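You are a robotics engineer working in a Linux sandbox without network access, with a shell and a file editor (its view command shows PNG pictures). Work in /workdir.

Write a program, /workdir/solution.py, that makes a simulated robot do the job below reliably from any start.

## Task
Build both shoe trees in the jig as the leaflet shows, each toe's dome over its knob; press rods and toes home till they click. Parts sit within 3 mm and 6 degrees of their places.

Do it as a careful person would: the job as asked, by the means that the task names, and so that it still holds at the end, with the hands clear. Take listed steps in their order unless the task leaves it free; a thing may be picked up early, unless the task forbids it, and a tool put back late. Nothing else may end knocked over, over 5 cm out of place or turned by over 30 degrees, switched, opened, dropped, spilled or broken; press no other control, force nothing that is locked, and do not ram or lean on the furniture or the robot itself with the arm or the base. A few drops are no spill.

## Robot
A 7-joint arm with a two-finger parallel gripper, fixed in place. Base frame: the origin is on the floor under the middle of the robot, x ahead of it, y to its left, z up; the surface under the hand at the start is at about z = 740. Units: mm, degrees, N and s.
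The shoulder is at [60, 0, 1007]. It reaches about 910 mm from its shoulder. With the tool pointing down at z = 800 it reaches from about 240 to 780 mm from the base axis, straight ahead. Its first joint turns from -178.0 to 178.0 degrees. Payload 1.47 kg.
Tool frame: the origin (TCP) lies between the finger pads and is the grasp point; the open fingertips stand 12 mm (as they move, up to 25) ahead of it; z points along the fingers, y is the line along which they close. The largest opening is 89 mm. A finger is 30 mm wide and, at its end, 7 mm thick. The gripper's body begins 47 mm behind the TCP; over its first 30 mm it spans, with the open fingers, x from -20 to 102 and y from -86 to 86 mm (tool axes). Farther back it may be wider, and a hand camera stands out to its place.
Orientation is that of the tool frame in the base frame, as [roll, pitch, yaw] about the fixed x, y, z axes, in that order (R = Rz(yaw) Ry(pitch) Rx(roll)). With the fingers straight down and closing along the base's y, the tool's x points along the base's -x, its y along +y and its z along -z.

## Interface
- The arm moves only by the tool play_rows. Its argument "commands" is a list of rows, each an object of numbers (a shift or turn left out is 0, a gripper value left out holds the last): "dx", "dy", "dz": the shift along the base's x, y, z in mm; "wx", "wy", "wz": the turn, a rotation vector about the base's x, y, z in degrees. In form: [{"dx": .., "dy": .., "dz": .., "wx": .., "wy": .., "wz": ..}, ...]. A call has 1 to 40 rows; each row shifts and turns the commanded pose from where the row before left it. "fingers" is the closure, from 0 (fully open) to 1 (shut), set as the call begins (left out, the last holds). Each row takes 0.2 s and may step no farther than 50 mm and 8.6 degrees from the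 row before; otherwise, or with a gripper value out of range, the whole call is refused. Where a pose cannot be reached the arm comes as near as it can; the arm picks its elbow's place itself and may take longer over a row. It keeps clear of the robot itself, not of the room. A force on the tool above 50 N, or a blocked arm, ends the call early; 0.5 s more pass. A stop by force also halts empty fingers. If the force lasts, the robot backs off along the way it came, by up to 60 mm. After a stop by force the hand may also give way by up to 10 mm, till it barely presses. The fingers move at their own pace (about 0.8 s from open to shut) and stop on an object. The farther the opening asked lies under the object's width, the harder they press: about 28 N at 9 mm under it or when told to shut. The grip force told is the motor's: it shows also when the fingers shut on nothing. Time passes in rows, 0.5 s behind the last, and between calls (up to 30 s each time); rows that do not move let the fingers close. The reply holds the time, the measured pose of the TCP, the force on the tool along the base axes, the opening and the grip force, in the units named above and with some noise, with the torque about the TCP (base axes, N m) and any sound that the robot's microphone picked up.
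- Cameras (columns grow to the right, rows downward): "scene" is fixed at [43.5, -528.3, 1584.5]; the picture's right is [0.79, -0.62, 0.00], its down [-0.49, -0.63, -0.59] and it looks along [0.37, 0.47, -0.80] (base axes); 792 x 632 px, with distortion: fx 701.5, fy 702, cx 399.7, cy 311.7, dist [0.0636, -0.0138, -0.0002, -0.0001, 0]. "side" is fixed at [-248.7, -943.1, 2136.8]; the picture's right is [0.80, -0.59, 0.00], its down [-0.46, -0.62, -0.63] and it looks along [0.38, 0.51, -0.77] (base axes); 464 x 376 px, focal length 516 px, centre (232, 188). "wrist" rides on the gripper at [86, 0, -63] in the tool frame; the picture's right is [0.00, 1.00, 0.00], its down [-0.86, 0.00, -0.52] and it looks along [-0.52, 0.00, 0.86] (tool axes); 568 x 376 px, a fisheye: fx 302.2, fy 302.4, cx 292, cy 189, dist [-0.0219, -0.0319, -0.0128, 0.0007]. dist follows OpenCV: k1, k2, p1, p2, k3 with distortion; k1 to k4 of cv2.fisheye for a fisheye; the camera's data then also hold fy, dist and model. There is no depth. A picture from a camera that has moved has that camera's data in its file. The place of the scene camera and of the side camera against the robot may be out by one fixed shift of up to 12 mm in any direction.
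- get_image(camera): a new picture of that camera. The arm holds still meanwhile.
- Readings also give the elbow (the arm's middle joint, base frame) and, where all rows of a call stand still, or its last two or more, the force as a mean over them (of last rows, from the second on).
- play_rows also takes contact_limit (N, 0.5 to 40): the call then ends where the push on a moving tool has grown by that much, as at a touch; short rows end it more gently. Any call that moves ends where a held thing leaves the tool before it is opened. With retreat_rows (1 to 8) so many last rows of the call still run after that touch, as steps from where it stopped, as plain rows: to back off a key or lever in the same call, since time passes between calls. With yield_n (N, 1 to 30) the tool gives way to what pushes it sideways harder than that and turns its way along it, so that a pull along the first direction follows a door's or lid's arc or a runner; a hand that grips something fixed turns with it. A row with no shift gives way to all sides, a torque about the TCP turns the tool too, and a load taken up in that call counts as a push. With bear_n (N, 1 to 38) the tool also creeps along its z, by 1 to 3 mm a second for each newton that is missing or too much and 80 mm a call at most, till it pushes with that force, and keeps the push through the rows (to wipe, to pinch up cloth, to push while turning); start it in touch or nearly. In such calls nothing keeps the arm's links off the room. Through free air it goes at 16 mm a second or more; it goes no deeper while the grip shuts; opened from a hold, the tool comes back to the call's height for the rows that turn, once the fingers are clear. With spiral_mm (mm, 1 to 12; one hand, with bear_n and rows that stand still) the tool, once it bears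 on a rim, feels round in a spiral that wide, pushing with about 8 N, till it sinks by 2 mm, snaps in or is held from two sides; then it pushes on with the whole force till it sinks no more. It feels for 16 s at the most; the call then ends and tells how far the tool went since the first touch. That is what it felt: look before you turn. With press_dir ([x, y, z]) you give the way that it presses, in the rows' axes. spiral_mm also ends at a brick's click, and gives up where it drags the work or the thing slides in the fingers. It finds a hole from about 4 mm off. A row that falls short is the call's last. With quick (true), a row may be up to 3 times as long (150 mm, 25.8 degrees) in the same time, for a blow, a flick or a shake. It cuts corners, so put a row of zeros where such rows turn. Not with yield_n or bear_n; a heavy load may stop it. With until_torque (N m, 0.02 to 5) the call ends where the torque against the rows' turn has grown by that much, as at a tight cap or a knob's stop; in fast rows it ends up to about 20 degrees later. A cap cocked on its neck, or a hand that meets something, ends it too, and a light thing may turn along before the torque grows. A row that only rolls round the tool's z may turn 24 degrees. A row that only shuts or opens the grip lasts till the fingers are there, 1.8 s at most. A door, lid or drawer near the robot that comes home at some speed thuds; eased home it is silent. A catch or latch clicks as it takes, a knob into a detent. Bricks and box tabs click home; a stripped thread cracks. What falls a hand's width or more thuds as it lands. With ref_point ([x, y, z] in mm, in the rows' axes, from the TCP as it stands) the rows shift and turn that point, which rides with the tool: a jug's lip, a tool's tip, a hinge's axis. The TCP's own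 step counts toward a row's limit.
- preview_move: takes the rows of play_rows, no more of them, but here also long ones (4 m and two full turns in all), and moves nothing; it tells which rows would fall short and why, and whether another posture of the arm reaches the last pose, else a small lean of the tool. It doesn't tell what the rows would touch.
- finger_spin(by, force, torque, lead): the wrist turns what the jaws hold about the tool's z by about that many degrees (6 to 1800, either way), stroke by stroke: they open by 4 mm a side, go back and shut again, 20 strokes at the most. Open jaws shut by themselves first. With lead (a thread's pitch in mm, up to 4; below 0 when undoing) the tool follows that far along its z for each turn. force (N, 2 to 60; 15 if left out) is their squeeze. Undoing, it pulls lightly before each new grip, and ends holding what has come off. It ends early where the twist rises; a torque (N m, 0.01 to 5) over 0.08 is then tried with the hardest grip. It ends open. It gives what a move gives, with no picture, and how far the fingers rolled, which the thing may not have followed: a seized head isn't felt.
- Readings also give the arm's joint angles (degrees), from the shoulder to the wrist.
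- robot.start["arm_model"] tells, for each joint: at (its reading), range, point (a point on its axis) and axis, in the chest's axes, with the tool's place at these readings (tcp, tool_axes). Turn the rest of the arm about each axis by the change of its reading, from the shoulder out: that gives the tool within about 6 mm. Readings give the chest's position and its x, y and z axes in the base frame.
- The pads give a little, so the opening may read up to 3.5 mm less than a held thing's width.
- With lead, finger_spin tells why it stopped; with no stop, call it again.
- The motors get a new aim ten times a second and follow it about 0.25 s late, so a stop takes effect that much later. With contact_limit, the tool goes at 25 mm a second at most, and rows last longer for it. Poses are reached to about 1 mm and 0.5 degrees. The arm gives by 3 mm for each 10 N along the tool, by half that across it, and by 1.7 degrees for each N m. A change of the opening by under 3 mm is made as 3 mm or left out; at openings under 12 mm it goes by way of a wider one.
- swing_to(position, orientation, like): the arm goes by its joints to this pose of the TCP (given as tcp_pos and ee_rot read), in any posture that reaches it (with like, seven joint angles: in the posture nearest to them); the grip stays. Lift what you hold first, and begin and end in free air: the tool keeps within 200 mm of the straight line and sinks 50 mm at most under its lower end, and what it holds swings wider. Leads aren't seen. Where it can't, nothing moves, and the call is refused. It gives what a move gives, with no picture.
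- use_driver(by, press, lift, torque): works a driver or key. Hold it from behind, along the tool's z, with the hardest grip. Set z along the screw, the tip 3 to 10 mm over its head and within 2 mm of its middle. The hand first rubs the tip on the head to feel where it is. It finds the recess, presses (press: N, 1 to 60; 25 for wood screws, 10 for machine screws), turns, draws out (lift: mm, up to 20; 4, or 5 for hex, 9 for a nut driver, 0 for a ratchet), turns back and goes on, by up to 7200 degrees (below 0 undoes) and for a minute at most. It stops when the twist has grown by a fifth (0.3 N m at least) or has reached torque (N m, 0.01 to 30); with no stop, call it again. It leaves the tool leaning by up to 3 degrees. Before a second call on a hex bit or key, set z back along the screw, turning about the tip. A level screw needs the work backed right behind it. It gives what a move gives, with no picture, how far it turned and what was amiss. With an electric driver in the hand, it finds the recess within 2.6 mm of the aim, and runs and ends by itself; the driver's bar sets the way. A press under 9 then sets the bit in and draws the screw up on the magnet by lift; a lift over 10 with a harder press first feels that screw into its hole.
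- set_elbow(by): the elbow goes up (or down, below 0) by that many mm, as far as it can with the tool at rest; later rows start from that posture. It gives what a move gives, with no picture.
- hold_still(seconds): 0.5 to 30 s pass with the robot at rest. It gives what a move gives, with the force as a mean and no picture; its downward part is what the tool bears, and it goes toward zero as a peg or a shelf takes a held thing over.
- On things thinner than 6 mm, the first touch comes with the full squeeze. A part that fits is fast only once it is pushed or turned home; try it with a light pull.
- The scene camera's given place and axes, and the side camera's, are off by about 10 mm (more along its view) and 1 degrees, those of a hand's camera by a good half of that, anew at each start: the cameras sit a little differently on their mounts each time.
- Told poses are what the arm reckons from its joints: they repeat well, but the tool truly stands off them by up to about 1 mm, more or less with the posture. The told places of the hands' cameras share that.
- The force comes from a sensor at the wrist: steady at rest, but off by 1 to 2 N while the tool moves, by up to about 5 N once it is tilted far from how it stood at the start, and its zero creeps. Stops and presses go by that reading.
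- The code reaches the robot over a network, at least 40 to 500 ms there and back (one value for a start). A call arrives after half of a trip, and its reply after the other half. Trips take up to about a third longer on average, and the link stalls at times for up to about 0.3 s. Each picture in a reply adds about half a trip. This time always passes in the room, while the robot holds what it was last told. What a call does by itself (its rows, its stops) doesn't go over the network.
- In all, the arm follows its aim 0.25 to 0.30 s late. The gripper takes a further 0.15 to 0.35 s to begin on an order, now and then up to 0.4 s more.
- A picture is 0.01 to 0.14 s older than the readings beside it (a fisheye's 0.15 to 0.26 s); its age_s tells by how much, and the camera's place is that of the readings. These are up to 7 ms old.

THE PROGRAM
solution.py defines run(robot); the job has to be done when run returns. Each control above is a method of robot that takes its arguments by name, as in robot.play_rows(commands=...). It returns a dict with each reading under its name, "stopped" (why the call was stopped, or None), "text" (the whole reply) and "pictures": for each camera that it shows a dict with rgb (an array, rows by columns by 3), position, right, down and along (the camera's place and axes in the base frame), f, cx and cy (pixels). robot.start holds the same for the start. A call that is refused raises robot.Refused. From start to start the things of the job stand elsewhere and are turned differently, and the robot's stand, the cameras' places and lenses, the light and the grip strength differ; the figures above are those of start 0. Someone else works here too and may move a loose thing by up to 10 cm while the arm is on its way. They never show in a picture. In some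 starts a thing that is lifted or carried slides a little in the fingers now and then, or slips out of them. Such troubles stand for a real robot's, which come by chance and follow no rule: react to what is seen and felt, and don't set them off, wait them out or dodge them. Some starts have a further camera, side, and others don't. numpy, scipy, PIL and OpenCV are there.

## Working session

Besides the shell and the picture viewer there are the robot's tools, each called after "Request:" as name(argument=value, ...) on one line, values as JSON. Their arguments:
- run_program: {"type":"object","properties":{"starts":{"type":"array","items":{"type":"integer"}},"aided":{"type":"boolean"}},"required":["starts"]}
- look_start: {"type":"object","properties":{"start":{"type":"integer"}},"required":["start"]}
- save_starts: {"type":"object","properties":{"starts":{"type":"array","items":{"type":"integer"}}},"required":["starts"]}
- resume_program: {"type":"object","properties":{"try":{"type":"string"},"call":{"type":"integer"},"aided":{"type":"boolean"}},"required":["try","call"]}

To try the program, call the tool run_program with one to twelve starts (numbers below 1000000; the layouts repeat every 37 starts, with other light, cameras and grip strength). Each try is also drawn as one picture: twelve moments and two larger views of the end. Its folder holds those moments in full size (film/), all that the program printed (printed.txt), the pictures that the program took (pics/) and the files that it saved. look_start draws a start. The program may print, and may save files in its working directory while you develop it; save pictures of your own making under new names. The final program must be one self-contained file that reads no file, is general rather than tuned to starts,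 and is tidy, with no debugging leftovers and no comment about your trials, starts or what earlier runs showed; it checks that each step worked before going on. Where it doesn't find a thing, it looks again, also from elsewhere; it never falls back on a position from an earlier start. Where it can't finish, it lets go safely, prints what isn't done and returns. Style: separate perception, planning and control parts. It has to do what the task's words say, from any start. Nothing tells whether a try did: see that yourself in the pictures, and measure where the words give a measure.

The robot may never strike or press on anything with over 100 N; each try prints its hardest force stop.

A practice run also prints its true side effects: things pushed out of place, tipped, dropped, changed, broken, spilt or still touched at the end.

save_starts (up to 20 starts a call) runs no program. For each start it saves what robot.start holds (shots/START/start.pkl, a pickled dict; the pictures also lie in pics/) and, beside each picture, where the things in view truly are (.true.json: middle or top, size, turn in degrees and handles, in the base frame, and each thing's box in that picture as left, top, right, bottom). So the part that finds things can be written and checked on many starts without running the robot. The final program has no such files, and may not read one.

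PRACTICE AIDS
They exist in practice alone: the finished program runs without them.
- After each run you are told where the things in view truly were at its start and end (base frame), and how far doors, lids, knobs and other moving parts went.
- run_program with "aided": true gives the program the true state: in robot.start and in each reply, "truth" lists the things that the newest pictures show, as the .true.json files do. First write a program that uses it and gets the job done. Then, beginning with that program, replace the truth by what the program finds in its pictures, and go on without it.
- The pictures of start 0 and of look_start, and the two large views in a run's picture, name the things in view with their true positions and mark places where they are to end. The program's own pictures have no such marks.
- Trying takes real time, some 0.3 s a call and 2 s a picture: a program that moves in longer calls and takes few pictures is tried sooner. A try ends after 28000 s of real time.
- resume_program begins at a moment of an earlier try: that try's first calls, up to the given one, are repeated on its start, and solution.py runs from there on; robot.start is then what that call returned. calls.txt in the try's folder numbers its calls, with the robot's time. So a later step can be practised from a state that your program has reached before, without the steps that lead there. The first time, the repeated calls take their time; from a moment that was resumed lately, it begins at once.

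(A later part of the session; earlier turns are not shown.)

Request:
run_program(starts=[4])

```text
start 4: the program ran to its end; ended at 498 s after 225 calls; force stops 0; side effects: none; picture: runs/014_start4/film.png
truly, at the start (base frame, mm): heel block middle [208.0, 518.0, 775.0], turned -43.0 degrees; coil spring middle [538.0, 172.0, 790.0], turned 131.0 degrees; spring ferrule middle [680.0, 185.0, 746.0], turned -17.0 degrees; coil spring middle [564.0, 142.0, 790.0], turned 131.0 degrees; spring ferrule middle [237.0, 287.0, 746.0], turned 175.0 degrees; heel block middle [288.0, 679.0, 775.0], turned -101.0 degrees; coil spring middle [590.0, 112.0, 790.0], turned 131.0 degrees; spring ferrule middle [302.0, 269.0, 746.0], turned -54.0 degrees; coil spring middle [617.0, 82.0, 790.0], turned 131.0 degrees; spring ferrule middle [289.0, 318.0, 746.0], turned -62.0 degrees; brass rod middle [574.0, 204.0, 799.0], turned 131.0 degrees; brass rod middle [600.0, 174.0, 799.0], turned 131.0 degrees; toe block middle [132.0, 405.0, 755.0], turned 11.0 degrees; brass rod middle [626.0, 144.0, 799.0], turned 131.0 degrees; brass rod middle [653.0, 114.0, 799.0], turned 131.0 degrees; toe block middle [86.0, 593.0, 755.0], turned -5.0 degrees
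truly, at the end (base frame, mm): heel block middle [208.0, 518.0, 775.0], turned -43.0 degrees; coil spring middle [537.0, 172.0, 790.0], turned 131.0 degrees; spring ferrule middle [680.0, 185.0, 746.0], turned -17.0 degrees; coil spring middle [563.0, 142.0, 790.0], turned 131.0 degrees; spring ferrule middle [433.0, 347.0, 877.0], turned 109.0 degrees; heel block middle [435.0, 330.0, 791.0], turned -46.0 degrees; coil spring middle [433.0, 346.0, 848.0], turned -26.0 degrees; spring ferrule middle [451.0, 327.0, 877.0], turned -151.0 degrees; coil spring middle [451.0, 327.0, 848.0], turned -26.0 degrees; spring ferrule middle [289.0, 318.0, 746.0], turned -62.0 degrees; brass rod middle [573.0, 204.0, 799.0], turned 131.0 degrees; brass rod middle [600.0, 173.0, 799.0], turned 131.0 degrees; toe block middle [132.0, 405.0, 755.0], turned 11.0 degrees; brass rod middle [432.0, 347.0, 855.0], turned -1.0 degrees; brass rod middle [451.0, 327.0, 855.0], turned -44.0 degrees; toe block middle [440.0, 335.0, 946.0], turned -44.0 degrees
 0.5] 0.98 311
378  down [ 89.1 598.4 769.7] F [0.5 0.6 0. ] w 88.8 0.1  {}
380  shut [ 89.1 598.4 770.2] F [0.4 0.6 0.1] w 75.9 27.6  {'mean force': [0.29, 0.57, 0.15]}
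382  lift [ 89.2 598.7 799.8] F [ 0.4 -0.2 -1. ] w 75.9 27.5  {}
 held [ 0.3  0.6  0.4 -0.1 -0.1  0.1] 0.98 385 [0.1 0.  0.1 0.2 0.1 0.1]
stop [[ -1.    0.2  -0.2]
 [119.7 589.4 773.5]] [ 0.1 -0.  -1. ]
393  put [ 66.1 599.4 771.5] F [-0.3  0.6 -0.2] w 75.9 27.8 stopped in row 10: TOUCH {}
[120.5 590.3 772.6]
396  left [ 60.9 599.6 846.7] F [ 0.   0.4 -0.4] w 88.8 0.0  {}
plan toe 4.63 False 77 [ 0.5 -0.1 -0.8] 1.1
 fit [-0.4 -1.4 -1.1  6.1 -1.1 -0.4] 0.93 276
411  down [ 63.  597.5 770.3] F [-0.1 -0.5 -0.2] w 88.8 0.0  {}
414  shut [ 62.7 597.6 770.7] F [-0.2 -0.4 -0.1] w 76.5 27.6  {'mean force': [-0.21, -0.43, -0.1]}
416  lift [ 63.  597.7 800.6] F [ 0.   0.3 -1.1] w 76.5 27.7  {}
 held [ 0.1  1.1  0.5 -0.3 -0.1 -0.2] 0.88 152 [0.2 0.1 0.2 0.2 0.1 0.3]
stop [[ -0.    0.    1. ]
 [ 12.4 674.5 740. ]] [-0.9  0.2 -0.3]
428  put [ 25.4 672.5 796.3] F [0.  1.1 0. ] w 76.5 27.3 stopped in row 11: TOUCH {}
[ 13.1 675.  739.8]
432  left [ 94.4 660.  822.1] F [ 0.2  1.1 -0.7] w 88.5 0.0  {}
plan toe 0.0 True 74 [ 0. -0. -1.] 0.1
 fit [ 0.4 -0.6 -0.7  0.1  0.   0.1] 0.99 269
450  down [ 21.4 673.1 821.3] F [ 0.2 -0.1  0.3] w 88.5 0.1  {}
452  shut [ 21.9 673.2 821.3] F [ 0.  -0.3  0.3] w 72.0 27.3  {'mean force': [0.03, -0.17, 0.19]}
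454  lift [ 21.3 673.  850.7] F [ 0.1 -0.4 -1.1] w 72.0 27.1  {}
 held [ 1.3  0.4 -0.2  0.2 -0.1  0.2] 0.99 279 [0.1 0.1 0.1 0.1 0.1 0.2]
 held [-0.  -0.  -0.   0.1 -0.1  0. ] 0.98 277 [0.1 0.1 0.2 0.1 0.1 0.2] 72.0
 held [-0.   0.   0.1  0.   0.1  0. ] 0.98 278 [0.1 0.1 0.2 0.1 0.1 0.2] 72.0
 held [-0. -0.  0.  0.  0.  0.] 0.98 278 [0.1 0.1 0.2 0.1 0.1 0.2] 72.0
484  in [448.6 340.5 970.7] F [ 0.6 -0.6  0.8] w 70.8 24.1 stopped in row 30: TOUCH {}
    [-2.2 -0.3 63.5]
485   p [448.3 340.8 970.9] F [ 1.1 -1.1  2.6] w 70.8 24.0  {}
486   p [448.9 340.6 970. ] F [ 1.3 -0.8  4.2] w 70.8 24.1  {}
487   p [448.9 341.3 969.7] F [ 0.6 -1.2  6.4] w 70.8 24.6  {}
488   p [448.7 340.6 969.6] F [ 0.5 -0.6  9. ] w 70.8 24.0  {}
489   p [448.6 340.8 969.5] F [ 0.4 -1.  10.7] w 70.8 24.0  {}
490   p [448.9 340.5 968.8] F [ 0.6 -0.9 12.5] w 70.8 24.1  {}
491   p [449.5 341.4 968.4] F [ 0.5 -0.8 14.6] w 70.8 24.2  {'heard': 'snap'}
493   p [448.4 339.9 968.5] F [ 2.5 -1.3  1.2] w 70.8 23.8  {}
True
    [-2.6  0.3 61.3]
498  left [ 446.7  342.1 1043.5] F [0.  0.1 0.3] w 88.8 0.1  {}
```

```bash
cd /workdir && ls . src dev runs && wc -l src/*.py dev/*.py && cat src/a_base.py src/b_things.py
```

```text
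.:
dev
out
pics
runs
shots
solution.py
src
start0

dev:
S.py
_sol.py
ba0.py
ba1.py
build.py
fit1.py
lib.py
mont.py
shape.py
show.py
t_cal.py
t_find.py
t_jig.py
truth.py
x1.py
x2.py
x3.py

runs:
003_start0
004_start0
005_start0
006_start9
007_start0
007_start1
007_start2
007_start5
008_start0
008_start3
008_start4
009_start4
010_start4
011_start4
012_start4
013_start4
014_start4

src:
a_base.py
b_things.py
c_see.py
d_plan.py
e_control.py
f_job.py
    84 src/a_base.py
   162 src/b_things.py
   470 src/c_see.py
   376 src/d_plan.py
   108 src/e_control.py
    96 src/f_job.py
    16 dev/S.py
  1296 dev/_sol.py
    35 dev/ba0.py
    15 dev/ba1.py
     6 dev/build.py
    58 dev/fit1.py
    92 dev/lib.py
    13 dev/mont.py
    57 dev/shape.py
     9 dev/show.py
    12 dev/t_cal.py
    20 dev/t_find.py
    50 dev/t_jig.py
    14 dev/truth.py
    26 dev/x1.py
    29 dev/x2.py
   100 dev/x3.py
  3144 total
"""Builds a pair of shoe trees in their jig: heels, rods, springs, ferrules, toes.

Lengths are in mm, angles in degrees, forces in N. A pose is a 4 x 4 matrix in the base frame.
The file has five parts: geometry, the things, perception, planning, control, and last the job.
"""
import functools
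import itertools
from dataclasses import dataclass, field, replace

import cv2
import numpy as np
from scipy.ndimage import gaussian_filter1d
from scipy.spatial import ConvexHull
from scipy.spatial.transform import Rotation

# ======================================================================================
# Geometry
# ======================================================================================

X, Y, Z = np.eye(3)


def unit(v):
    v = np.asarray(v, float)
    return v / (np.linalg.norm(v, axis=-1, keepdims=True) + 1e-12)


def wrap(angle):
    return (angle + 180.0) % 360.0 - 180.0


def frame(rotation=None, position=(0, 0, 0)):
    pose = np.eye(4)
    if rotation is not None:
        pose[:3, :3] = rotation
    pose[:3, 3] = position
    return pose


def shift(x=0.0, y=0.0, z=0.0):
    return frame(position=(x, y, z))


def turn(axis, angle=1.0):
    """The turn about an axis by its length times the angle."""
    return frame(cv2.Rodrigues(np.radians(np.asarray(axis, float) * angle))[0])


def nudge(step):
    """The pose made of a shift (first three numbers) and a rotation vector (last three)."""
    return shift(*step[:3]) @ turn(step[3:6])


def inverse(pose):
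    return frame(pose[:3, :3].T, -pose[:3, :3].T @ pose[:3, 3])


def apply(pose, points):
    return np.asarray(points, float) @ pose[:3, :3].T + pose[:3, 3]


def moved(pose, by):
    return shift(*by) @ pose


def turned_about(pose, point, rotation_vector):
    return shift(*point) @ turn(rotation_vector) @ shift(*-np.asarray(point)) @ pose


def rotation_between(start, end):
    """The rotation vector, in base axes, that turns one pose's axes into the other's."""
    return Rotation.from_matrix(end[:3, :3] @ start[:3, :3].T).as_rotvec(degrees=True)


def angle_between(a, b):
    return np.degrees(np.arccos(np.clip(unit(a) @ unit(b), -1, 1)))


def heading(vector):
    return np.degrees(np.arctan2(vector[1], vector[0]))


def distance(a, b):
    return np.linalg.norm(np.asarray(a, float) - b)


# ======================================================================================
# The things: their shapes, in their own frames
# ======================================================================================

TABLE_Z = 740.0
HOLE_X = 14.0                  # the two holes of a heel or toe lie this far to either side
SOCKET_X = 75.0                # likewise the two sockets of the jig
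ROD_LENGTH, SPRING_LENGTH, FERRULE_LENGTH = 109.0, 45.0, 12.0
HEEL_HEIGHT = 70.0
RACK_HEIGHT = 28.0
RACK_PLACES = (-60.0, -20.0, 20.0, 60.0)
RACK_ROW = 24.0
PLATE_HEIGHT, RIM_HEIGHT = 15.0, 49.2
LEAFLET_WIDTH, LEAFLET_HEIGHT, LEAFLET_LEAN = 424.0, 305.0, 28.0


def d_section(half_width, flat, dome, z, widest=0.29, count=40):
    """A D-shaped outline at height z, flat towards -y and domed towards +y."""
    t = np.arange(count) * 2 * np.pi / count
    power = np.where(np.sin(t) >= 0, 0.84, 0.41)
    x = np.sign(np.cos(t)) * np.abs(np.cos(t)) ** power
    y = widest + ((np.sin(t) >= 0) - widest) * np.abs(np.sin(t)) ** power
    return np.c_[half_width * x, flat + (dome - flat) * y, np.full(count, z)]


def circle(radius, z, count=20):
    t = np.arange(count) * 2 * np.pi / count
    return np.c_[radius * np.cos(t), radius * np.sin(t), np.full(count, z)]


def rectangle(half_x, half_y, z):
    return np.array([[half_x, half_y, z], [-half_x, half_y, z], [-half_x, -half_y, z], [half_x, -half_y, z]])


def lathe(*profile):
    return np.vstack([circle(radius, z) for radius, z in profile])


@dataclass
class Marking:
    """A closed outline on a face, seen only from the side that the face's normal points to."""
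    corners: np.ndarray
    normal: np.ndarray
    cue: str


@dataclass(eq=False)
class Shape:
    """What is known of a kind of thing: convex solids and markings to see, boxes to keep clear of."""
    name: str
    solids: list
    boxes: list
    markings: list = field(default_factory=list)
    colours: tuple = ()
    rests: dict = field(default_factory=dict)
    round: bool = False

    def __post_init__(self):
        self.points = np.vstack([points for points, _ in self.solids])
        self.centre = (self.solids[0][0].min(0) + self.solids[0][0].max(0)) / 2
        self.radius = np.linalg.norm(self.points - self.centre, axis=1).max()
        self.area = 0.8 * np.prod(np.sort(np.ptp(self.points, axis=0))[1:])
        self.toppled = 0.8 if self.name == 'ferrule' else 1.0
        self.on_table = (30, 30, 1.5, 4, 4, 30) if self.name == 'toe' else (30, 30, 0.3, 0.1, 0.1, 30)

    def resting(self, rest, x, y, yaw):
        """The pose in which the thing rests on the table with its centre over (x, y)."""
        pose = turn(Z, yaw) @ self.rests[rest] @ shift(*-self.centre)
        return moved(pose, (x, y, TABLE_Z - apply(pose, self.points)[:, 2].min()))


def holes(z, normal):
    return [Marking(circle(3.75, z, 16) + side * HOLE_X * X, normal, 'dark') for side in (-1, 1)]


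def make_heel():
    """Origin between the holes on top, +y towards the knob."""
    levels = ((-70, 17.8, -15.5, 15.8), (-66, 21.0, -18.3, 18.7), (-60, 23.6, -19.8, 21.8), (-50, 25.8, -20.7, 24.4),
              (-40, 26.9, -21.0, 25.9), (0, 27.0, -21.0, 26.0))
    body = np.vstack([d_section(half, flat, dome, z) for z, half, flat, dome in levels])
    knob = apply(shift(z=-14) @ turn(X, -90), lathe((2.8, 30.5), (6.5, 35.0), (6.5, 37.5), (4.5, 39.5)))
    return Shape('heel', [(body, 'wood'), (knob, 'brass')],
                 [((-27, -21, -70), (27, 26, 0)), ((-7, 26, -21), (7, 40, -7))], holes(0, Z), ('wood', 'brass'),
                 {'upright': np.eye(4), 'upside down': turn(X, 180), 'on its flat': turn(X, 90),
                  'on its left': turn(Y, 90), 'on its right': turn(Y, -90)})


def make_toe():
    """Origin between the holes in its foot, +y towards the dome, +z towards the tip."""
    levels = ((0, 38.9, -20.8, 25.9), (30, 38.9, -20.9, 25.6), (45, 38.9, -20.8, 23.3), (60, 37.9, -20.7, 20.0),
              (75, 35.9, -20.4, 16.2), (90, 32.4, -19.8, 12.2), (100, 29.3, -19.2, 9.2), (110, 24.6, -18.4, 5.8),
              (117, 19.9, -17.3, 2.7), (122, 14.8, -16.1, -0.3), (125, 9.6, -14.1, -3.4), (126, 6.8, -13.0, -5.4))
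    body = np.vstack([d_section(half, flat, dome, z) for z, half, flat, dome in levels])

    def slot(x, y_low, y_high, normal):
        corners = [[x - 1.75, y_low, 45], [x + 1.75, y_low, 45], [x + 1.75, y_high, 85], [x - 1.75, y_high, 85]]
        return Marking(np.array(corners), unit(normal), 'dark')

    slots = [slot(x, -20.6, -19.5, -Y) for x in (-20, 20)]
    slots += [slot(x, 19.6, 9.2, (x / 45, 1, 0.26)) for x in (-20, 20)]
    return Shape('toe', [(body, 'wood')], [((-39, -21, 0), (39, 26, 70)), ((-36, -21, 70), (36, 17, 126))],
                 holes(0, -Z) + slots, ('wood',),
                 {'upright': np.eye(4), 'on its dome': turn(X, -103.5), 'on its sole': turn(X, 90)})


def make_round(name, radius, length, bevel, cue, colours, markings=()):
    """A turned part: origin in the middle, z along its axis."""
    half = length / 2
    body = lathe((radius - bevel, -half), (radius, bevel - half), (radius, half - bevel), (radius - bevel, half))
    return Shape(name, [(body, cue)], [((-radius, -radius, -half), (radius, radius, half))], list(markings), colours,
                 {'upright': np.eye(4), 'lying': turn(X, 90)}, round=True)


def make_jig():
    """Origin on the table under its middle, +y towards the sockets' round sides."""
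    plate = np.vstack([rectangle(129.6, 54.6, z) for z in (0, PLATE_HEIGHT)])
    sockets = [np.vstack([d_section(37, -31, 36.1, z, 0.36) for z in (PLATE_HEIGHT, RIM_HEIGHT)]) + x * X
               for x in (-SOCKET_X, SOCKET_X)]
    return Shape('jig', [(plate, 'green')] + [(socket, 'beige') for socket in sockets],
                 [(solid.min(0), solid.max(0)) for solid in (plate, *sockets)])


def make_rack():
    """Origin on the table under its middle, the springs' row towards +y."""
    block = np.vstack([rectangle(85, 45, z) for z in (0, RACK_HEIGHT)])
    return Shape('rack', [(block, 'beige')], [((-85, -45, 0), (85, 45, RACK_HEIGHT))], [], ('beige',),
                 {'upright': np.eye(4)})


def make_leaflet():
    """Origin in the middle of its lower edge, z up along its face, +y out of its face."""
    half = LEAFLET_WIDTH / 2
    board = np.vstack([rectangle(half, 0.5, z) for z in (0, LEAFLET_HEIGHT)])
    return Shape('leaflet', [(board, 'paper')], [((-half - 5, -200, -5), (half + 5, 3, LEAFLET_HEIGHT + 10))])


HEEL, TOE, JIG, RACK, LEAFLET = make_heel(), make_toe(), make_jig(), make_rack(), make_leaflet()
ROD = make_round('rod', 3.5, ROD_LENGTH, 1.5, 'brass', ('brass',))
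SPRING = make_round('spring', 6.8, SPRING_LENGTH, 0.5, 'any', ('grey', 'dark'))
FERRULE = make_round('ferrule', 8.0, FERRULE_LENGTH, 0.6, 'dark', ('dark', 'grey'))


@dataclass(eq=False)
class Thing:
    shape: Shape
    pose: np.ndarray
    fitted: bool = False

    @property
    def centre(self):
        return apply(self.pose, self.shape.centre)

    @property
    def solids(self):
        return [apply(self.pose, points) for points, _ in self.shape.solids]

    @property
    def boxes(self):
        """Each box as the pose of its middle and its half sizes."""
        return [(self.pose @ shift(*np.add(low, high) / 2), np.subtract(high, low) / 2) for low, high in self.shape.boxes]
```

```bash
cd /workdir && cat src/c_see.py
```

```text
# ======================================================================================
# Perception
# ======================================================================================

MOUNT = frame(np.array([[0, -0.85604, -0.51691], [1, 0, 0], [0, -0.51691, 0.85604]]), (86.2, 0, -63.7))


def fingertip(opening):
    """How far the fingertips stand ahead of the TCP; they swing forward as they shut."""
    return float(np.interp(opening, (0, 10, 22, 45, 67, 89), (23.5, 24.0, 24.2, 22.7, 18.3, 11.5)))


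class Lens:
    """Maps points in a camera's frame to pixels, and pixels to rays."""

    def __init__(self, data):
        self.focal = np.array([data['f'], data.get('fy', data['f'])])
        self.middle = np.array([data['cx'], data['cy']])
        self.fisheye = data.get('model') == 'fisheye'
        dist = np.asarray(data.get('dist', np.zeros(5)), float)
        self.terms = np.r_[dist[3::-1], 1] if self.fisheye else np.r_[dist[4], dist[1], dist[0], 1]

    def project(self, points):
        off_axis = np.hypot(points[..., 0], points[..., 1]) + 1e-9
        r = np.minimum(np.arctan2(off_axis, points[..., 2]), 1.25)
        r = r if self.fisheye else np.tan(r)
        return points[..., :2] * (r * np.polyval(self.terms, r * r) / off_axis)[..., None] * self.focal + self.middle

    def rays(self, pixels):
        xy = (np.asarray(pixels, float) - self.middle) / self.focal
        seen = np.linalg.norm(xy, axis=-1, keepdims=True) + 1e-9
        r = seen
        for _ in range(8):
            r = np.minimum(seen / np.polyval(self.terms, r * r), 1.25)
        angle = r if self.fisheye else np.arctan(r)
        return np.concatenate([xy / seen * np.sin(angle), np.cos(angle)], -1)


class Picture:
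    """One picture with its camera's pose, and which of its pixels show the room and not the hand."""

    def __init__(self, data, tool=None, opening=None, mount_error=np.eye(4)):
        self.rgb = np.asarray(data['rgb'], np.float32)
        self.lens = Lens(data)
        axes = Rotation.from_matrix(np.array([data['right'], data['down'], data['along']]).T).as_matrix()
        self.told = frame(axes, data['position'])
        self.tool = None
        if tool is not None:
            self.tool = frame(axes @ MOUNT[:3, :3].T, tool[:3, 3])
            self.told = self.tool @ MOUNT
        self.opening = opening
        self._masks = None
        self.correct(mount_error)

    def correct(self, mount_error):
        self.pose = self.told @ mount_error
        self.eye = self.pose[:3, 3]
        self.clear = np.ones(self.rgb.shape[:2], np.uint8)
        if self.lens.fisheye:
            rows, columns = np.indices(self.clear.shape)
            self.clear[np.hypot(columns - self.lens.middle[0], rows - self.lens.middle[1]) > 283] = 0
        if self.tool is not None:
            self._hide_fingers()

    def _hide_fingers(self):
        tip, inner = fingertip(self.opening), self.opening / 2
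        parts = (((inner, inner + 7), (tip - 45, tip)), ((inner, inner + 13), (tip - 45, tip - 15)),
                 ((inner, inner + 24), (tip - 60, tip - 36)))
        for side, (ys, zs) in itertools.product((-1, 1), parts):
            corners = list(itertools.product((-16, 16), side * np.array(ys), zs))
            self.clear[self.covered([apply(self.tool, corners)], 2)] = 0

    def covered(self, solids, margin=0):
        """The pixels that convex solids cover."""
        mask = np.zeros(self.rgb.shape[:2], np.uint8)
        for points in solids:
            outline = self.project(along_loop(rim_of(points, self.eye), count=60)[0]).round().astype(np.int32)
            cv2.fillPoly(mask, [outline], 1)
            cv2.polylines(mask, [outline], True, 1, 2 * margin + 1)
        return mask > 0

    def project(self, points):
        return self.lens.project(apply(inverse(self.pose), points))

    def on_level(self, pixels, z):
        """Where the rays through these pixels meet the level plane at height z."""
        rays = self.lens.rays(pixels) @ self.pose[:3, :3].T
        return self.eye + rays * ((z - self.eye[2]) / np.minimum(rays[..., 2:], -1e-3))

    def sample(self, image, pixels, outside=0):
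        columns, rows = np.moveaxis(np.rint(pixels).astype(int), -1, 0)
        inside = (columns >= 0) & (columns < image.shape[1]) & (rows >= 0) & (rows < image.shape[0])
        return np.where(inside, image[rows * inside, columns * inside], outside)

    def shows(self, points):
        return self.sample(self.clear, self.project(points)) > 0

    def has_view_of(self, point):
        return bool(self.shows(point)) and angle_between(point - self.eye, self.pose[:3, 2]) < 48

    def mask(self, *colours):
        if self._masks is None:
            self._masks = colour_masks(self.rgb)
        return np.any([self._masks[colour] for colour in colours], axis=0)


def colour_masks(rgb):
    """Sorts pixels by their colour against that of the blue table top, which takes out the light's tint."""
    logs = np.log(cv2.GaussianBlur(rgb, (0, 0), 0.9) + 4)
    red, blue, light = logs[..., 0] - logs[..., 1], logs[..., 2] - logs[..., 1], logs.mean(2)
    bluish = (blue - red > 0.1) & (blue > -0.02) & (red > -0.33) & (light > 3.8)
    if bluish.sum() > 500:
        bluish &= blue - red > np.percentile((blue - red)[bluish], 90) - 0.1
        red, blue, level = red - np.median(red[bluish]), blue - np.median(blue[bluish]), np.median(light[bluish])
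    else:
        red, blue, level = red + 0.17, blue - 0.12, np.median(light)
    table = (np.hypot(red, blue) < 0.09) & (light > level - 0.6)
    weight = cv2.blur(table.astype(np.float32), (61, 61))
    around = (cv2.blur(light * table, (61, 61)) + 0.02 * level) / (weight + 0.02)
    ruddy = red > 0.19 - 0.55 * blue
    dark = (light < around - 0.42) & (np.hypot(red - 0.08, blue + 0.08) < 0.2)
    return dict(table=table & ~dark, dark=dark,
                green=(red < -0.08) & (blue < -0.09) & (red + blue < -0.27),
                wood=ruddy & (red > 0.33) & (red < 0.4 - 1.1 * blue),
                beige=~ruddy & (red > 0.2) & (blue < -0.3) & (blue > -0.68),
                brass=~ruddy & (red > 0.1) & (blue <= -0.68),
                grey=~table & ~dark & (np.hypot(red - 0.15, blue + 0.15) < 0.14))


# ---- Fitting a shape to the edges in pictures ----------------------------------------

# For each cue, the weights of log red, green and blue in a measure that falls across its outline.
CUES = dict(wood=(1, -1, 0), green=(-1, 1, 0), beige=(0.6, 0.2, -0.8), brass=(0, 0.6, -0.6),
            paper=(0.8, 0, -0.5), dark=(-0.15, -0.15, -0.15), any=(0, 0, 0))


def rim_of(points, eye):
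    """The corners of a convex solid that make its outline as seen from the eye, in order."""
    ahead = unit(points.mean(0) - eye)
    right = unit(np.cross(ahead, X if abs(ahead[0]) < 0.7 else Y))
    rays = points - eye
    flat = np.c_[rays @ right, rays @ np.cross(ahead, right)] / np.maximum(rays @ ahead, 1.0)[:, None]
    return points[cv2.convexHull(np.float32(flat * 1000), returnPoints=False).ravel()]


def along_loop(corners, step=None, count=None):
    """Evenly spaced points on a closed outline, with its direction at each."""
    sides = np.roll(corners, -1, 0) - corners
    ends = np.cumsum(np.linalg.norm(sides, axis=1) + 1e-9)
    count = count or max(8, int(ends[-1] / step))
    at = (np.arange(count) + 0.5) * ends[-1] / count
    side = np.searchsorted(ends, at)
    direction = unit(sides[side])
    return corners[side] + sides[side] - direction * (ends[side] - at)[:, None], direction


def behind(points, rim, eye):
    """Which of the points lie, as seen from the eye, inside the outline given by a rim."""
    planes = unit(np.cross(rim - eye, np.roll(rim, -1, 0) - eye))
    planes *= np.sign(planes @ (rim.mean(0) - eye))[:, None]
    return (unit(points - eye) @ planes.T).min(1) > -0.006


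def model_edges(shape, eye):
    """Points on the edges that show from the eye, each edge's direction, a point inside it, and its cue."""
    step = max(0.012 * distance(eye, shape.centre), 1.0)
    rims = [rim_of(points, eye) for points, _ in shape.solids]
    found = []
    for k, (solid, cue) in enumerate(shape.solids):
        points, directions = along_loop(rims[k], step)
        keep = np.ones(len(points), bool)
        for other in set(range(len(rims))) - {k}:
            if other > 0 or shape is HEEL:
                keep &= ~behind(points, rims[other], eye)
        found.append((points[keep], directions[keep], solid.mean(0), cue))
    for marking in shape.markings:
        middle = marking.corners.mean(0)
        if unit(eye - middle) @ marking.normal > 0.3:
            found.append((*along_loop(marking.corners, step * 0.7), middle, marking.cue))
    return [np.vstack([np.broadcast_to(CUES[part[3]] if k == 3 else part[k], part[0].shape) for part in found])
            for k in range(4)]


def find_edges(picture, pixels, normals, cues, reach):
    """Looks along each normal for the edge that suits the cue: its offset in pixels, and whether there is one."""
    steps = np.arange(-reach - 3, reach + 3.01, 0.5)
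    grid = (pixels[:, None] + normals[:, None] * steps[None, :, None]).astype(np.float32)
    across = (normals[:, None, ::-1] * (1, -1)).astype(np.float32)
    colours = sum(cv2.remap(picture.rgb, grid + k * across, None, cv2.INTER_LINEAR, borderMode=cv2.BORDER_REPLICATE)
                  for k in (-1, 0, 1)) / 3
    slope = np.linalg.norm(gaussian_filter1d(colours, 1.5, axis=1, order=1), axis=2)
    logs = np.log(gaussian_filter1d(colours, 1.0, axis=1) + 6)
    change = logs[:, 2:-10] - logs[:, 10:-2]
    fall = np.where(cues.any(1)[:, None], np.einsum('nsc,nc->ns', change, cues), np.abs(change).mean(2) / 2)
    inner = slope[:, 6:-6]
    peaks = (inner >= slope[:, 5:-7]) & (inner >= slope[:, 7:-5]) & (fall > 0.05)
    merit = peaks * np.sqrt(inner) * np.minimum(fall, 0.25) * (1 - 0.5 * (steps[6:-6] / reach) ** 2)
    best, rows = merit.argmax(1) + 6, np.arange(len(pixels))
    left, top, right = slope[rows, best - 1], slope[rows, best], slope[rows, best + 1]
    offsets = steps[best] + 0.5 * np.clip(0.5 * (left - right) / (left - 2 * top + right - 1e-9), -1, 1)
    return offsets, (merit.max(1) > 0) & (picture.sample(picture.clear, pixels + normals * offsets[:, None]) > 0)


@dataclass
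class Match:
    """The edges of one shape found in one picture."""
    points: np.ndarray
    pixels: np.ndarray
    normals: np.ndarray
    sought: int


def blocked(eye, points, things):
    """Which points are hidden from the eye by the boxes of things."""
    hidden = np.zeros(len(points), bool)
    for pose, half in (box for thing in things for box in thing.boxes):
        start, ends = apply(inverse(pose), eye), apply(inverse(pose), points)
        crossings = (np.array([-half, half])[:, None] - start) / (ends - start + 1e-9)
        enter, leave = crossings.min(0).max(1), crossings.max(0).min(1)
        hidden |= (enter < leave) & (enter < 1) & (leave > 0)
    return hidden


def match_edges(picture, shape, in_camera, reach, others=()):
    points, directions, insides, cues = model_edges(shape, inverse(in_camera)[:3, 3])
    pixels, ahead, inside = (picture.lens.project(apply(in_camera, p)) for p in (points, points + 0.2 * directions, insides))
    normals = unit((ahead - pixels)[:, ::-1] * (1, -1))
    normals *= np.where(np.sum(normals * (pixels - inside), 1) < 0, -1, 1)[:, None]
    seen = np.all([picture.sample(picture.clear, pixels + k * normals) > 0 for k in (-2, 0, 2)], axis=0)
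    seen &= ~blocked(picture.eye, apply(picture.pose @ in_camera, points), others)
    points, pixels, normals, cues = points[seen], pixels[seen], normals[seen], cues[seen]
    if not seen.any():
        return Match(points, pixels, normals, 0)
    offsets, found = find_edges(picture, pixels, normals, cues, reach)
    return Match(points[found], (pixels + normals * offsets[:, None])[found], normals[found], len(points))


@dataclass
class Fit:
    values: np.ndarray
    support: float             # the share of the edges in view that were found where they should be
    edges: int                 # how many edge points those are
    spread: np.ndarray


def fit_edges(pictures, shape, in_cameras, spreads, reaches, start=None, others=()):
    """Finds the parameters that lay a shape on its edges in each picture.

    in_cameras(values) gives the shape's pose in each camera; spreads tells how far each value may be from 0.
    """
    spreads = np.asarray(spreads, float)
    values = np.zeros(len(spreads)) if start is None else np.array(start, float)

    def misses(at):
        return np.concatenate([np.sum((picture.lens.project(apply(pose, match.points)) - match.pixels) * match.normals, 1)
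                               for picture, pose, match in zip(pictures, in_cameras(at), matches)])

    for reach in reaches:
        matches = [match_edges(picture, shape, pose, reach, others) for picture, pose in zip(pictures, in_cameras(values))]
        miss = misses(values)
        slopes = np.array([(misses(values + 0.01 * step) - miss) / 0.01 for step in np.eye(len(values))]).T
        step = np.zeros(len(values))
        for scale in np.geomspace(reach / 2, max(0.5, reach / 6), 5):
            weights = 1 / (1 + ((miss + slopes @ step) / scale) ** 2) / max(1.0, reach / 4) ** 2
            firmness = slopes.T @ (slopes * weights[:, None]) + np.diag(spreads ** -2.0)
            step = -np.linalg.solve(firmness, slopes.T @ (weights * miss) + values / spreads ** 2)
        values = values + step
    good = float(np.sum(1 / (1 + (misses(values) / 1.5) ** 4)))
    return Fit(values, good / max(1, sum(match.sought for match in matches)), int(good),
               np.sqrt(np.diag(np.linalg.inv(firmness))))


ON_TABLE = (30, 30, 0.3, 0.1, 0.1, 30)


def refine(pictures, shape, pose, spreads=ON_TABLE, reaches=(10, 5, 3, 2), others=(), axes=np.eye(4)):
    """Improves a pose by shifts along, and turns about, the given axes through the shape's centre."""
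    pivot = frame(axes[:3, :3], apply(pose, shape.centre))
    rest = inverse(pivot) @ pose
    to_cameras = [inverse(picture.pose) @ pivot for picture in pictures]
    fit = fit_edges(pictures, shape, lambda values: [to_camera @ nudge(values) @ rest for to_camera in to_cameras],
                    spreads, reaches, others=others)
    return pivot @ nudge(fit.values) @ rest, fit


def calibrate(pictures, jig_pose, mount_error):
    """Finds how the hand's camera sits on its mount, and the jig's pose, from several pictures of the jig."""
    known = np.r_[mount_error[:3, 3], rotation_between(np.eye(4), mount_error)]
    views = [inverse(picture.told) @ jig_pose for picture in pictures]

    def in_cameras(values):
        return [inverse(nudge(values[:6] + values[12 + 6 * k:18 + 6 * k])) @ view @ nudge(values[6:12])
                for k, view in enumerate(views)]

    spreads = np.r_[10, 10, 10, 1, 1, 1, 30, 30, 1.0, 0.05, 0.05, 10, np.tile([0.3, 0.3, 0.3, 0.04, 0.04, 0.04], len(views))]
    fit = fit_edges(pictures, JIG, in_cameras, spreads, (30, 20, 10, 5, 3, 2, 2),
                    np.r_[known, np.zeros(len(spreads) - 6)])
    return nudge(fit.values[:6]), jig_pose @ nudge(fit.values[6:12]), fit


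# ---- Finding things without knowing where they are -----------------------------------

def blobs(mask, smallest):
    """The connected patches of a mask, each with its holes filled, as (pixels, outline)."""
    closed = cv2.morphologyEx(mask.astype(np.uint8), cv2.MORPH_CLOSE, np.ones((3, 3), np.uint8))
    for outline in cv2.findContours(closed, cv2.RETR_EXTERNAL, cv2.CHAIN_APPROX_NONE)[0]:
        if cv2.contourArea(outline) >= smallest:
            yield cv2.drawContours(np.zeros_like(closed), [outline], -1, 1, -1)


def guesses(picture, patch, shape, rest, count):
    """The poses of a shape, resting in a given way, whose outlines lie best on a patch's rim."""
    unknown = picture.clear == 0
    inward = cv2.distanceTransform(patch, cv2.DIST_L2, 3)
    outward = cv2.distanceTransform(((patch == 0) & ~unknown).astype(np.uint8), cv2.DIST_L2, 3)
    inside = np.argwhere(patch)[:, ::-1]
    middle = inside.mean(0)
    seeds = inside[((inside - inside[0]) % max(1, int(np.sqrt(len(inside)) / 14)) == 0).all(1)]
    height = apply(shape.resting(rest, 0, 0, 0), shape.centre)[2]
    spot = picture.on_level(middle, height)
    size = shape.radius * picture.lens.focal[0] / distance(picture.eye, spot)
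    cost = np.where(unknown, 0.1, np.minimum(inward / size, 0.2) + np.minimum(2 * outward / size, 0.6))
    found = []
    for yaw in range(0, 360 if not shape.round else 180 if rest == 'lying' else 1, 12):
        rim = rim_of(apply(shape.resting(rest, *spot[:2], yaw), shape.points), picture.eye)
        outline = along_loop(picture.project(rim), count=36)[0] - middle
        costs = picture.sample(cost, seeds[:, None] + outline, 0.15).mean(1)
        found.append((costs.min(), *picture.on_level(seeds[costs.argmin()], height)[:2], yaw))
    chosen = []
    for guess in sorted(found):
        if all(abs(wrap(other[3] - guess[3])) > 30 for other in chosen):
            chosen.append(guess)
    return [shape.resting(rest, *guess[1:]) for guess in chosen[:count]]


def find_jig(picture):
    """The best pose for the jig in a picture, with its fit; None where nothing green is of its size."""
    green = picture.mask('green') & (picture.clear > 0)
    near_green = cv2.dilate(green.astype(np.uint8), np.ones((7, 7), np.uint8))
    best = None
    for patch in blobs(near_green, 300):
        spots = picture.on_level(np.argwhere((patch > 0) & green)[:, ::-1], TABLE_Z + PLATE_HEIGHT)
        middle, sides, angle = cv2.minAreaRect(np.float32(spots[:, :2]))
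        if not (150 < max(sides) < 330 and 70 < min(sides) < 170):
            continue
        for yaw in angle + np.array([0, 180]) + (90 if sides[1] > sides[0] else 0):
            pose, fit = refine([picture], JIG, shift(*middle, TABLE_Z) @ turn(Z, yaw),
                               (30, 30, 10, 0.5, 0.5, 20), (16, 8, 4, 3, 2))
            if best is None or fit.support > best[1].support:
                best = shift(*pose[:2, 3], TABLE_Z) @ turn(Z, heading(pose[:, 0])), fit
    return best


def find_table(pictures):
    """The outline of the blue table top, as far as the pictures show it."""
    spots = []
    for picture in pictures:
        blue = cv2.erode((picture.mask('table') & (picture.clear > 0)).astype(np.uint8), np.ones((9, 9), np.uint8))
        for patch in blobs(blue, 15000):
            spots.append(picture.on_level(np.argwhere(patch)[::7, ::-1], TABLE_Z))
    return cv2.convexHull(np.float32(np.vstack(spots)[:, :2])) if spots else None


def inside_by(outline, point):
    return cv2.pointPolygonTest(outline, (float(point[0]), float(point[1])), True)


def find_leaflet(pictures, jig):
    """The leaflet's pose, from the straight line near the jig along which paper meets the table; or None."""
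    spots = []
    for picture in pictures:
        by_table = cv2.dilate(picture.mask('table').astype(np.uint8), np.ones((5, 5), np.uint8)) > 0
        paper = cv2.morphologyEx(picture.mask('grey').astype(np.uint8), cv2.MORPH_OPEN, np.ones((3, 3), np.uint8))
        for patch in blobs(paper & picture.clear, 1200):
            spots.append(picture.on_level(np.argwhere((patch > 0) & by_table)[:, ::-1], TABLE_Z))
    if not spots:
        return None
    spots = np.unique((np.vstack(spots) / 3).round(), axis=0) * 3
    best = 25, None
    for yaw in np.arange(-40, 40):
        local = apply(inverse(jig @ turn(Z, yaw)), spots)
        for y in np.arange(-330, -70, 3):
            cells = np.unique((local[np.abs(local[:, 1] - y) < 3, 0] / 6).round()) * 6
            cells = cells[np.abs(cells - np.median(cells)) < 0.75 * LEAFLET_WIDTH] if len(cells) else cells
            if len(cells) > best[0]:
                best = len(cells), jig @ turn(Z, yaw) @ shift((cells[1] + cells[-2]) / 2, y) @ turn(X, LEAFLET_LEAN)
    return None if best[1] is None else refine(pictures, LEAFLET, best[1], reaches=(6, 3, 2))[0]


def overlap(thing, other):
    """Whether either thing has its middle inside the other."""
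    return any(np.all((low <= point) & (point <= high))
               for a, b in ((thing, other), (other, thing))
               for point in [apply(inverse(a.pose), b.centre)] for low, high in a.shape.boxes)


def patches_of(picture, shapes, known, table):
    """The patches on the table that have the shapes' colour and about their size, and are none of the known things."""
    colours = picture.mask(*shapes[0].colours) & (picture.clear > 0)
    colours &= ~picture.covered([solid for thing in known for solid in thing.solids], 2)
    for patch in blobs(colours, 12):
        middle = np.argwhere(patch)[:, ::-1].mean(0)
        spot = picture.on_level(middle, TABLE_Z + 15)
        area = patch.sum() * (distance(spot, picture.eye) / picture.lens.focal[0]) ** 2
        slant = angle_between(spot - picture.eye, -Z)
        if slant < 62 and inside_by(table, spot) > -25 and any(0.3 < area / shape.area < 3.5 for shape in shapes):
            yield slant, picture, patch


def explain(pictures, picture, patch, shapes):
    """The resting thing that best accounts for a patch, and how well, from 0 to 1."""
    def judged(shape, rest, pose, views, reaches):
        pose, fit = refine(views, shape, pose, shape.on_table, reaches)
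        outline = picture.covered(Thing(shape, pose).solids) & (picture.clear > 0)
        shared = np.sum(outline & (patch > 0))
        likeness = (shared / max(1, outline.sum()) * shared / patch.sum()) ** 0.35
        return fit.support * likeness * (1.0 if rest == 'upright' else shape.toppled), shape, rest, pose

    def score_of(trial):
        return trial[0]

    trials = [judged(shape, rest, pose, [picture], (8, 4, 2)) for shape in shapes for rest in shape.rests
              for pose in guesses(picture, patch, shape, rest, 8 if shape is HEEL and rest == 'upright' else 2)]
    views = [view for view in pictures if view is picture or view.has_view_of(max(trials, key=score_of)[3][:3, 3])]
    trials = [judged(*trial[1:], views, (4, 2)) for trial in sorted(trials, key=score_of)[-4:]]
    score, shape, _, pose = max(trials, key=score_of)
    return Thing(shape, pose), score


def find_things(pictures, shapes, known, table, wanted, least=0.45):
    """Up to so many things of these shapes, all of one colour, that rest on the table beside the known ones."""
    found = []
    patches = [patch for picture in pictures for patch in patches_of(picture, shapes, known, table)]
    for _, picture, patch in sorted(patches, key=lambda entry: entry[0]):
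        taken = picture.covered([solid for thing, score in found if score > 0.7 for solid in thing.solids], 2)
        if np.sum(patch & ~taken) > 0.35 * patch.sum():
            found.append(explain(pictures, picture, patch & ~taken, shapes))
    chosen = []
    for thing, score in sorted(found, key=lambda entry: -entry[1]):
        if score > least and not any(overlap(thing, other) for other in known + chosen):
            thing.score = score
            chosen.append(thing)
    return chosen[:wanted]


def presence(pictures, thing):
    """The share of a thing's outline, as far as it is in view, that has its colour in the best of the pictures."""
    shares = []
    for picture in pictures:
        outline = picture.covered(thing.solids) & (picture.clear > 0)
        if picture.has_view_of(thing.centre) and outline.any():
            shares.append(picture.mask(*thing.shape.colours)[outline].mean())
    return float(np.mean(shares)) if shares else 0.0


def racked(shape, rack):
    """The rods or springs as they would stand in the rack."""
    y, z = (-RACK_ROW, 5 + ROD_LENGTH / 2) if shape is ROD else (RACK_ROW, RACK_HEIGHT + SPRING_LENGTH / 2)
    return [Thing(shape, rack @ shift(x, y, z)) for x in RACK_PLACES]


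def find_rack(pictures, known, table):
    """The rack, turned so that its rods are in the right row; or None."""
    for rack in find_things(pictures, [RACK], known, table, 1, least=0.55):
        rack.pose = max((rack.pose, rack.pose @ turn(Z, 180)),
                        key=lambda pose: sum(presence(pictures, rod) for rod in racked(ROD, pose)))
        return rack
    return None
```

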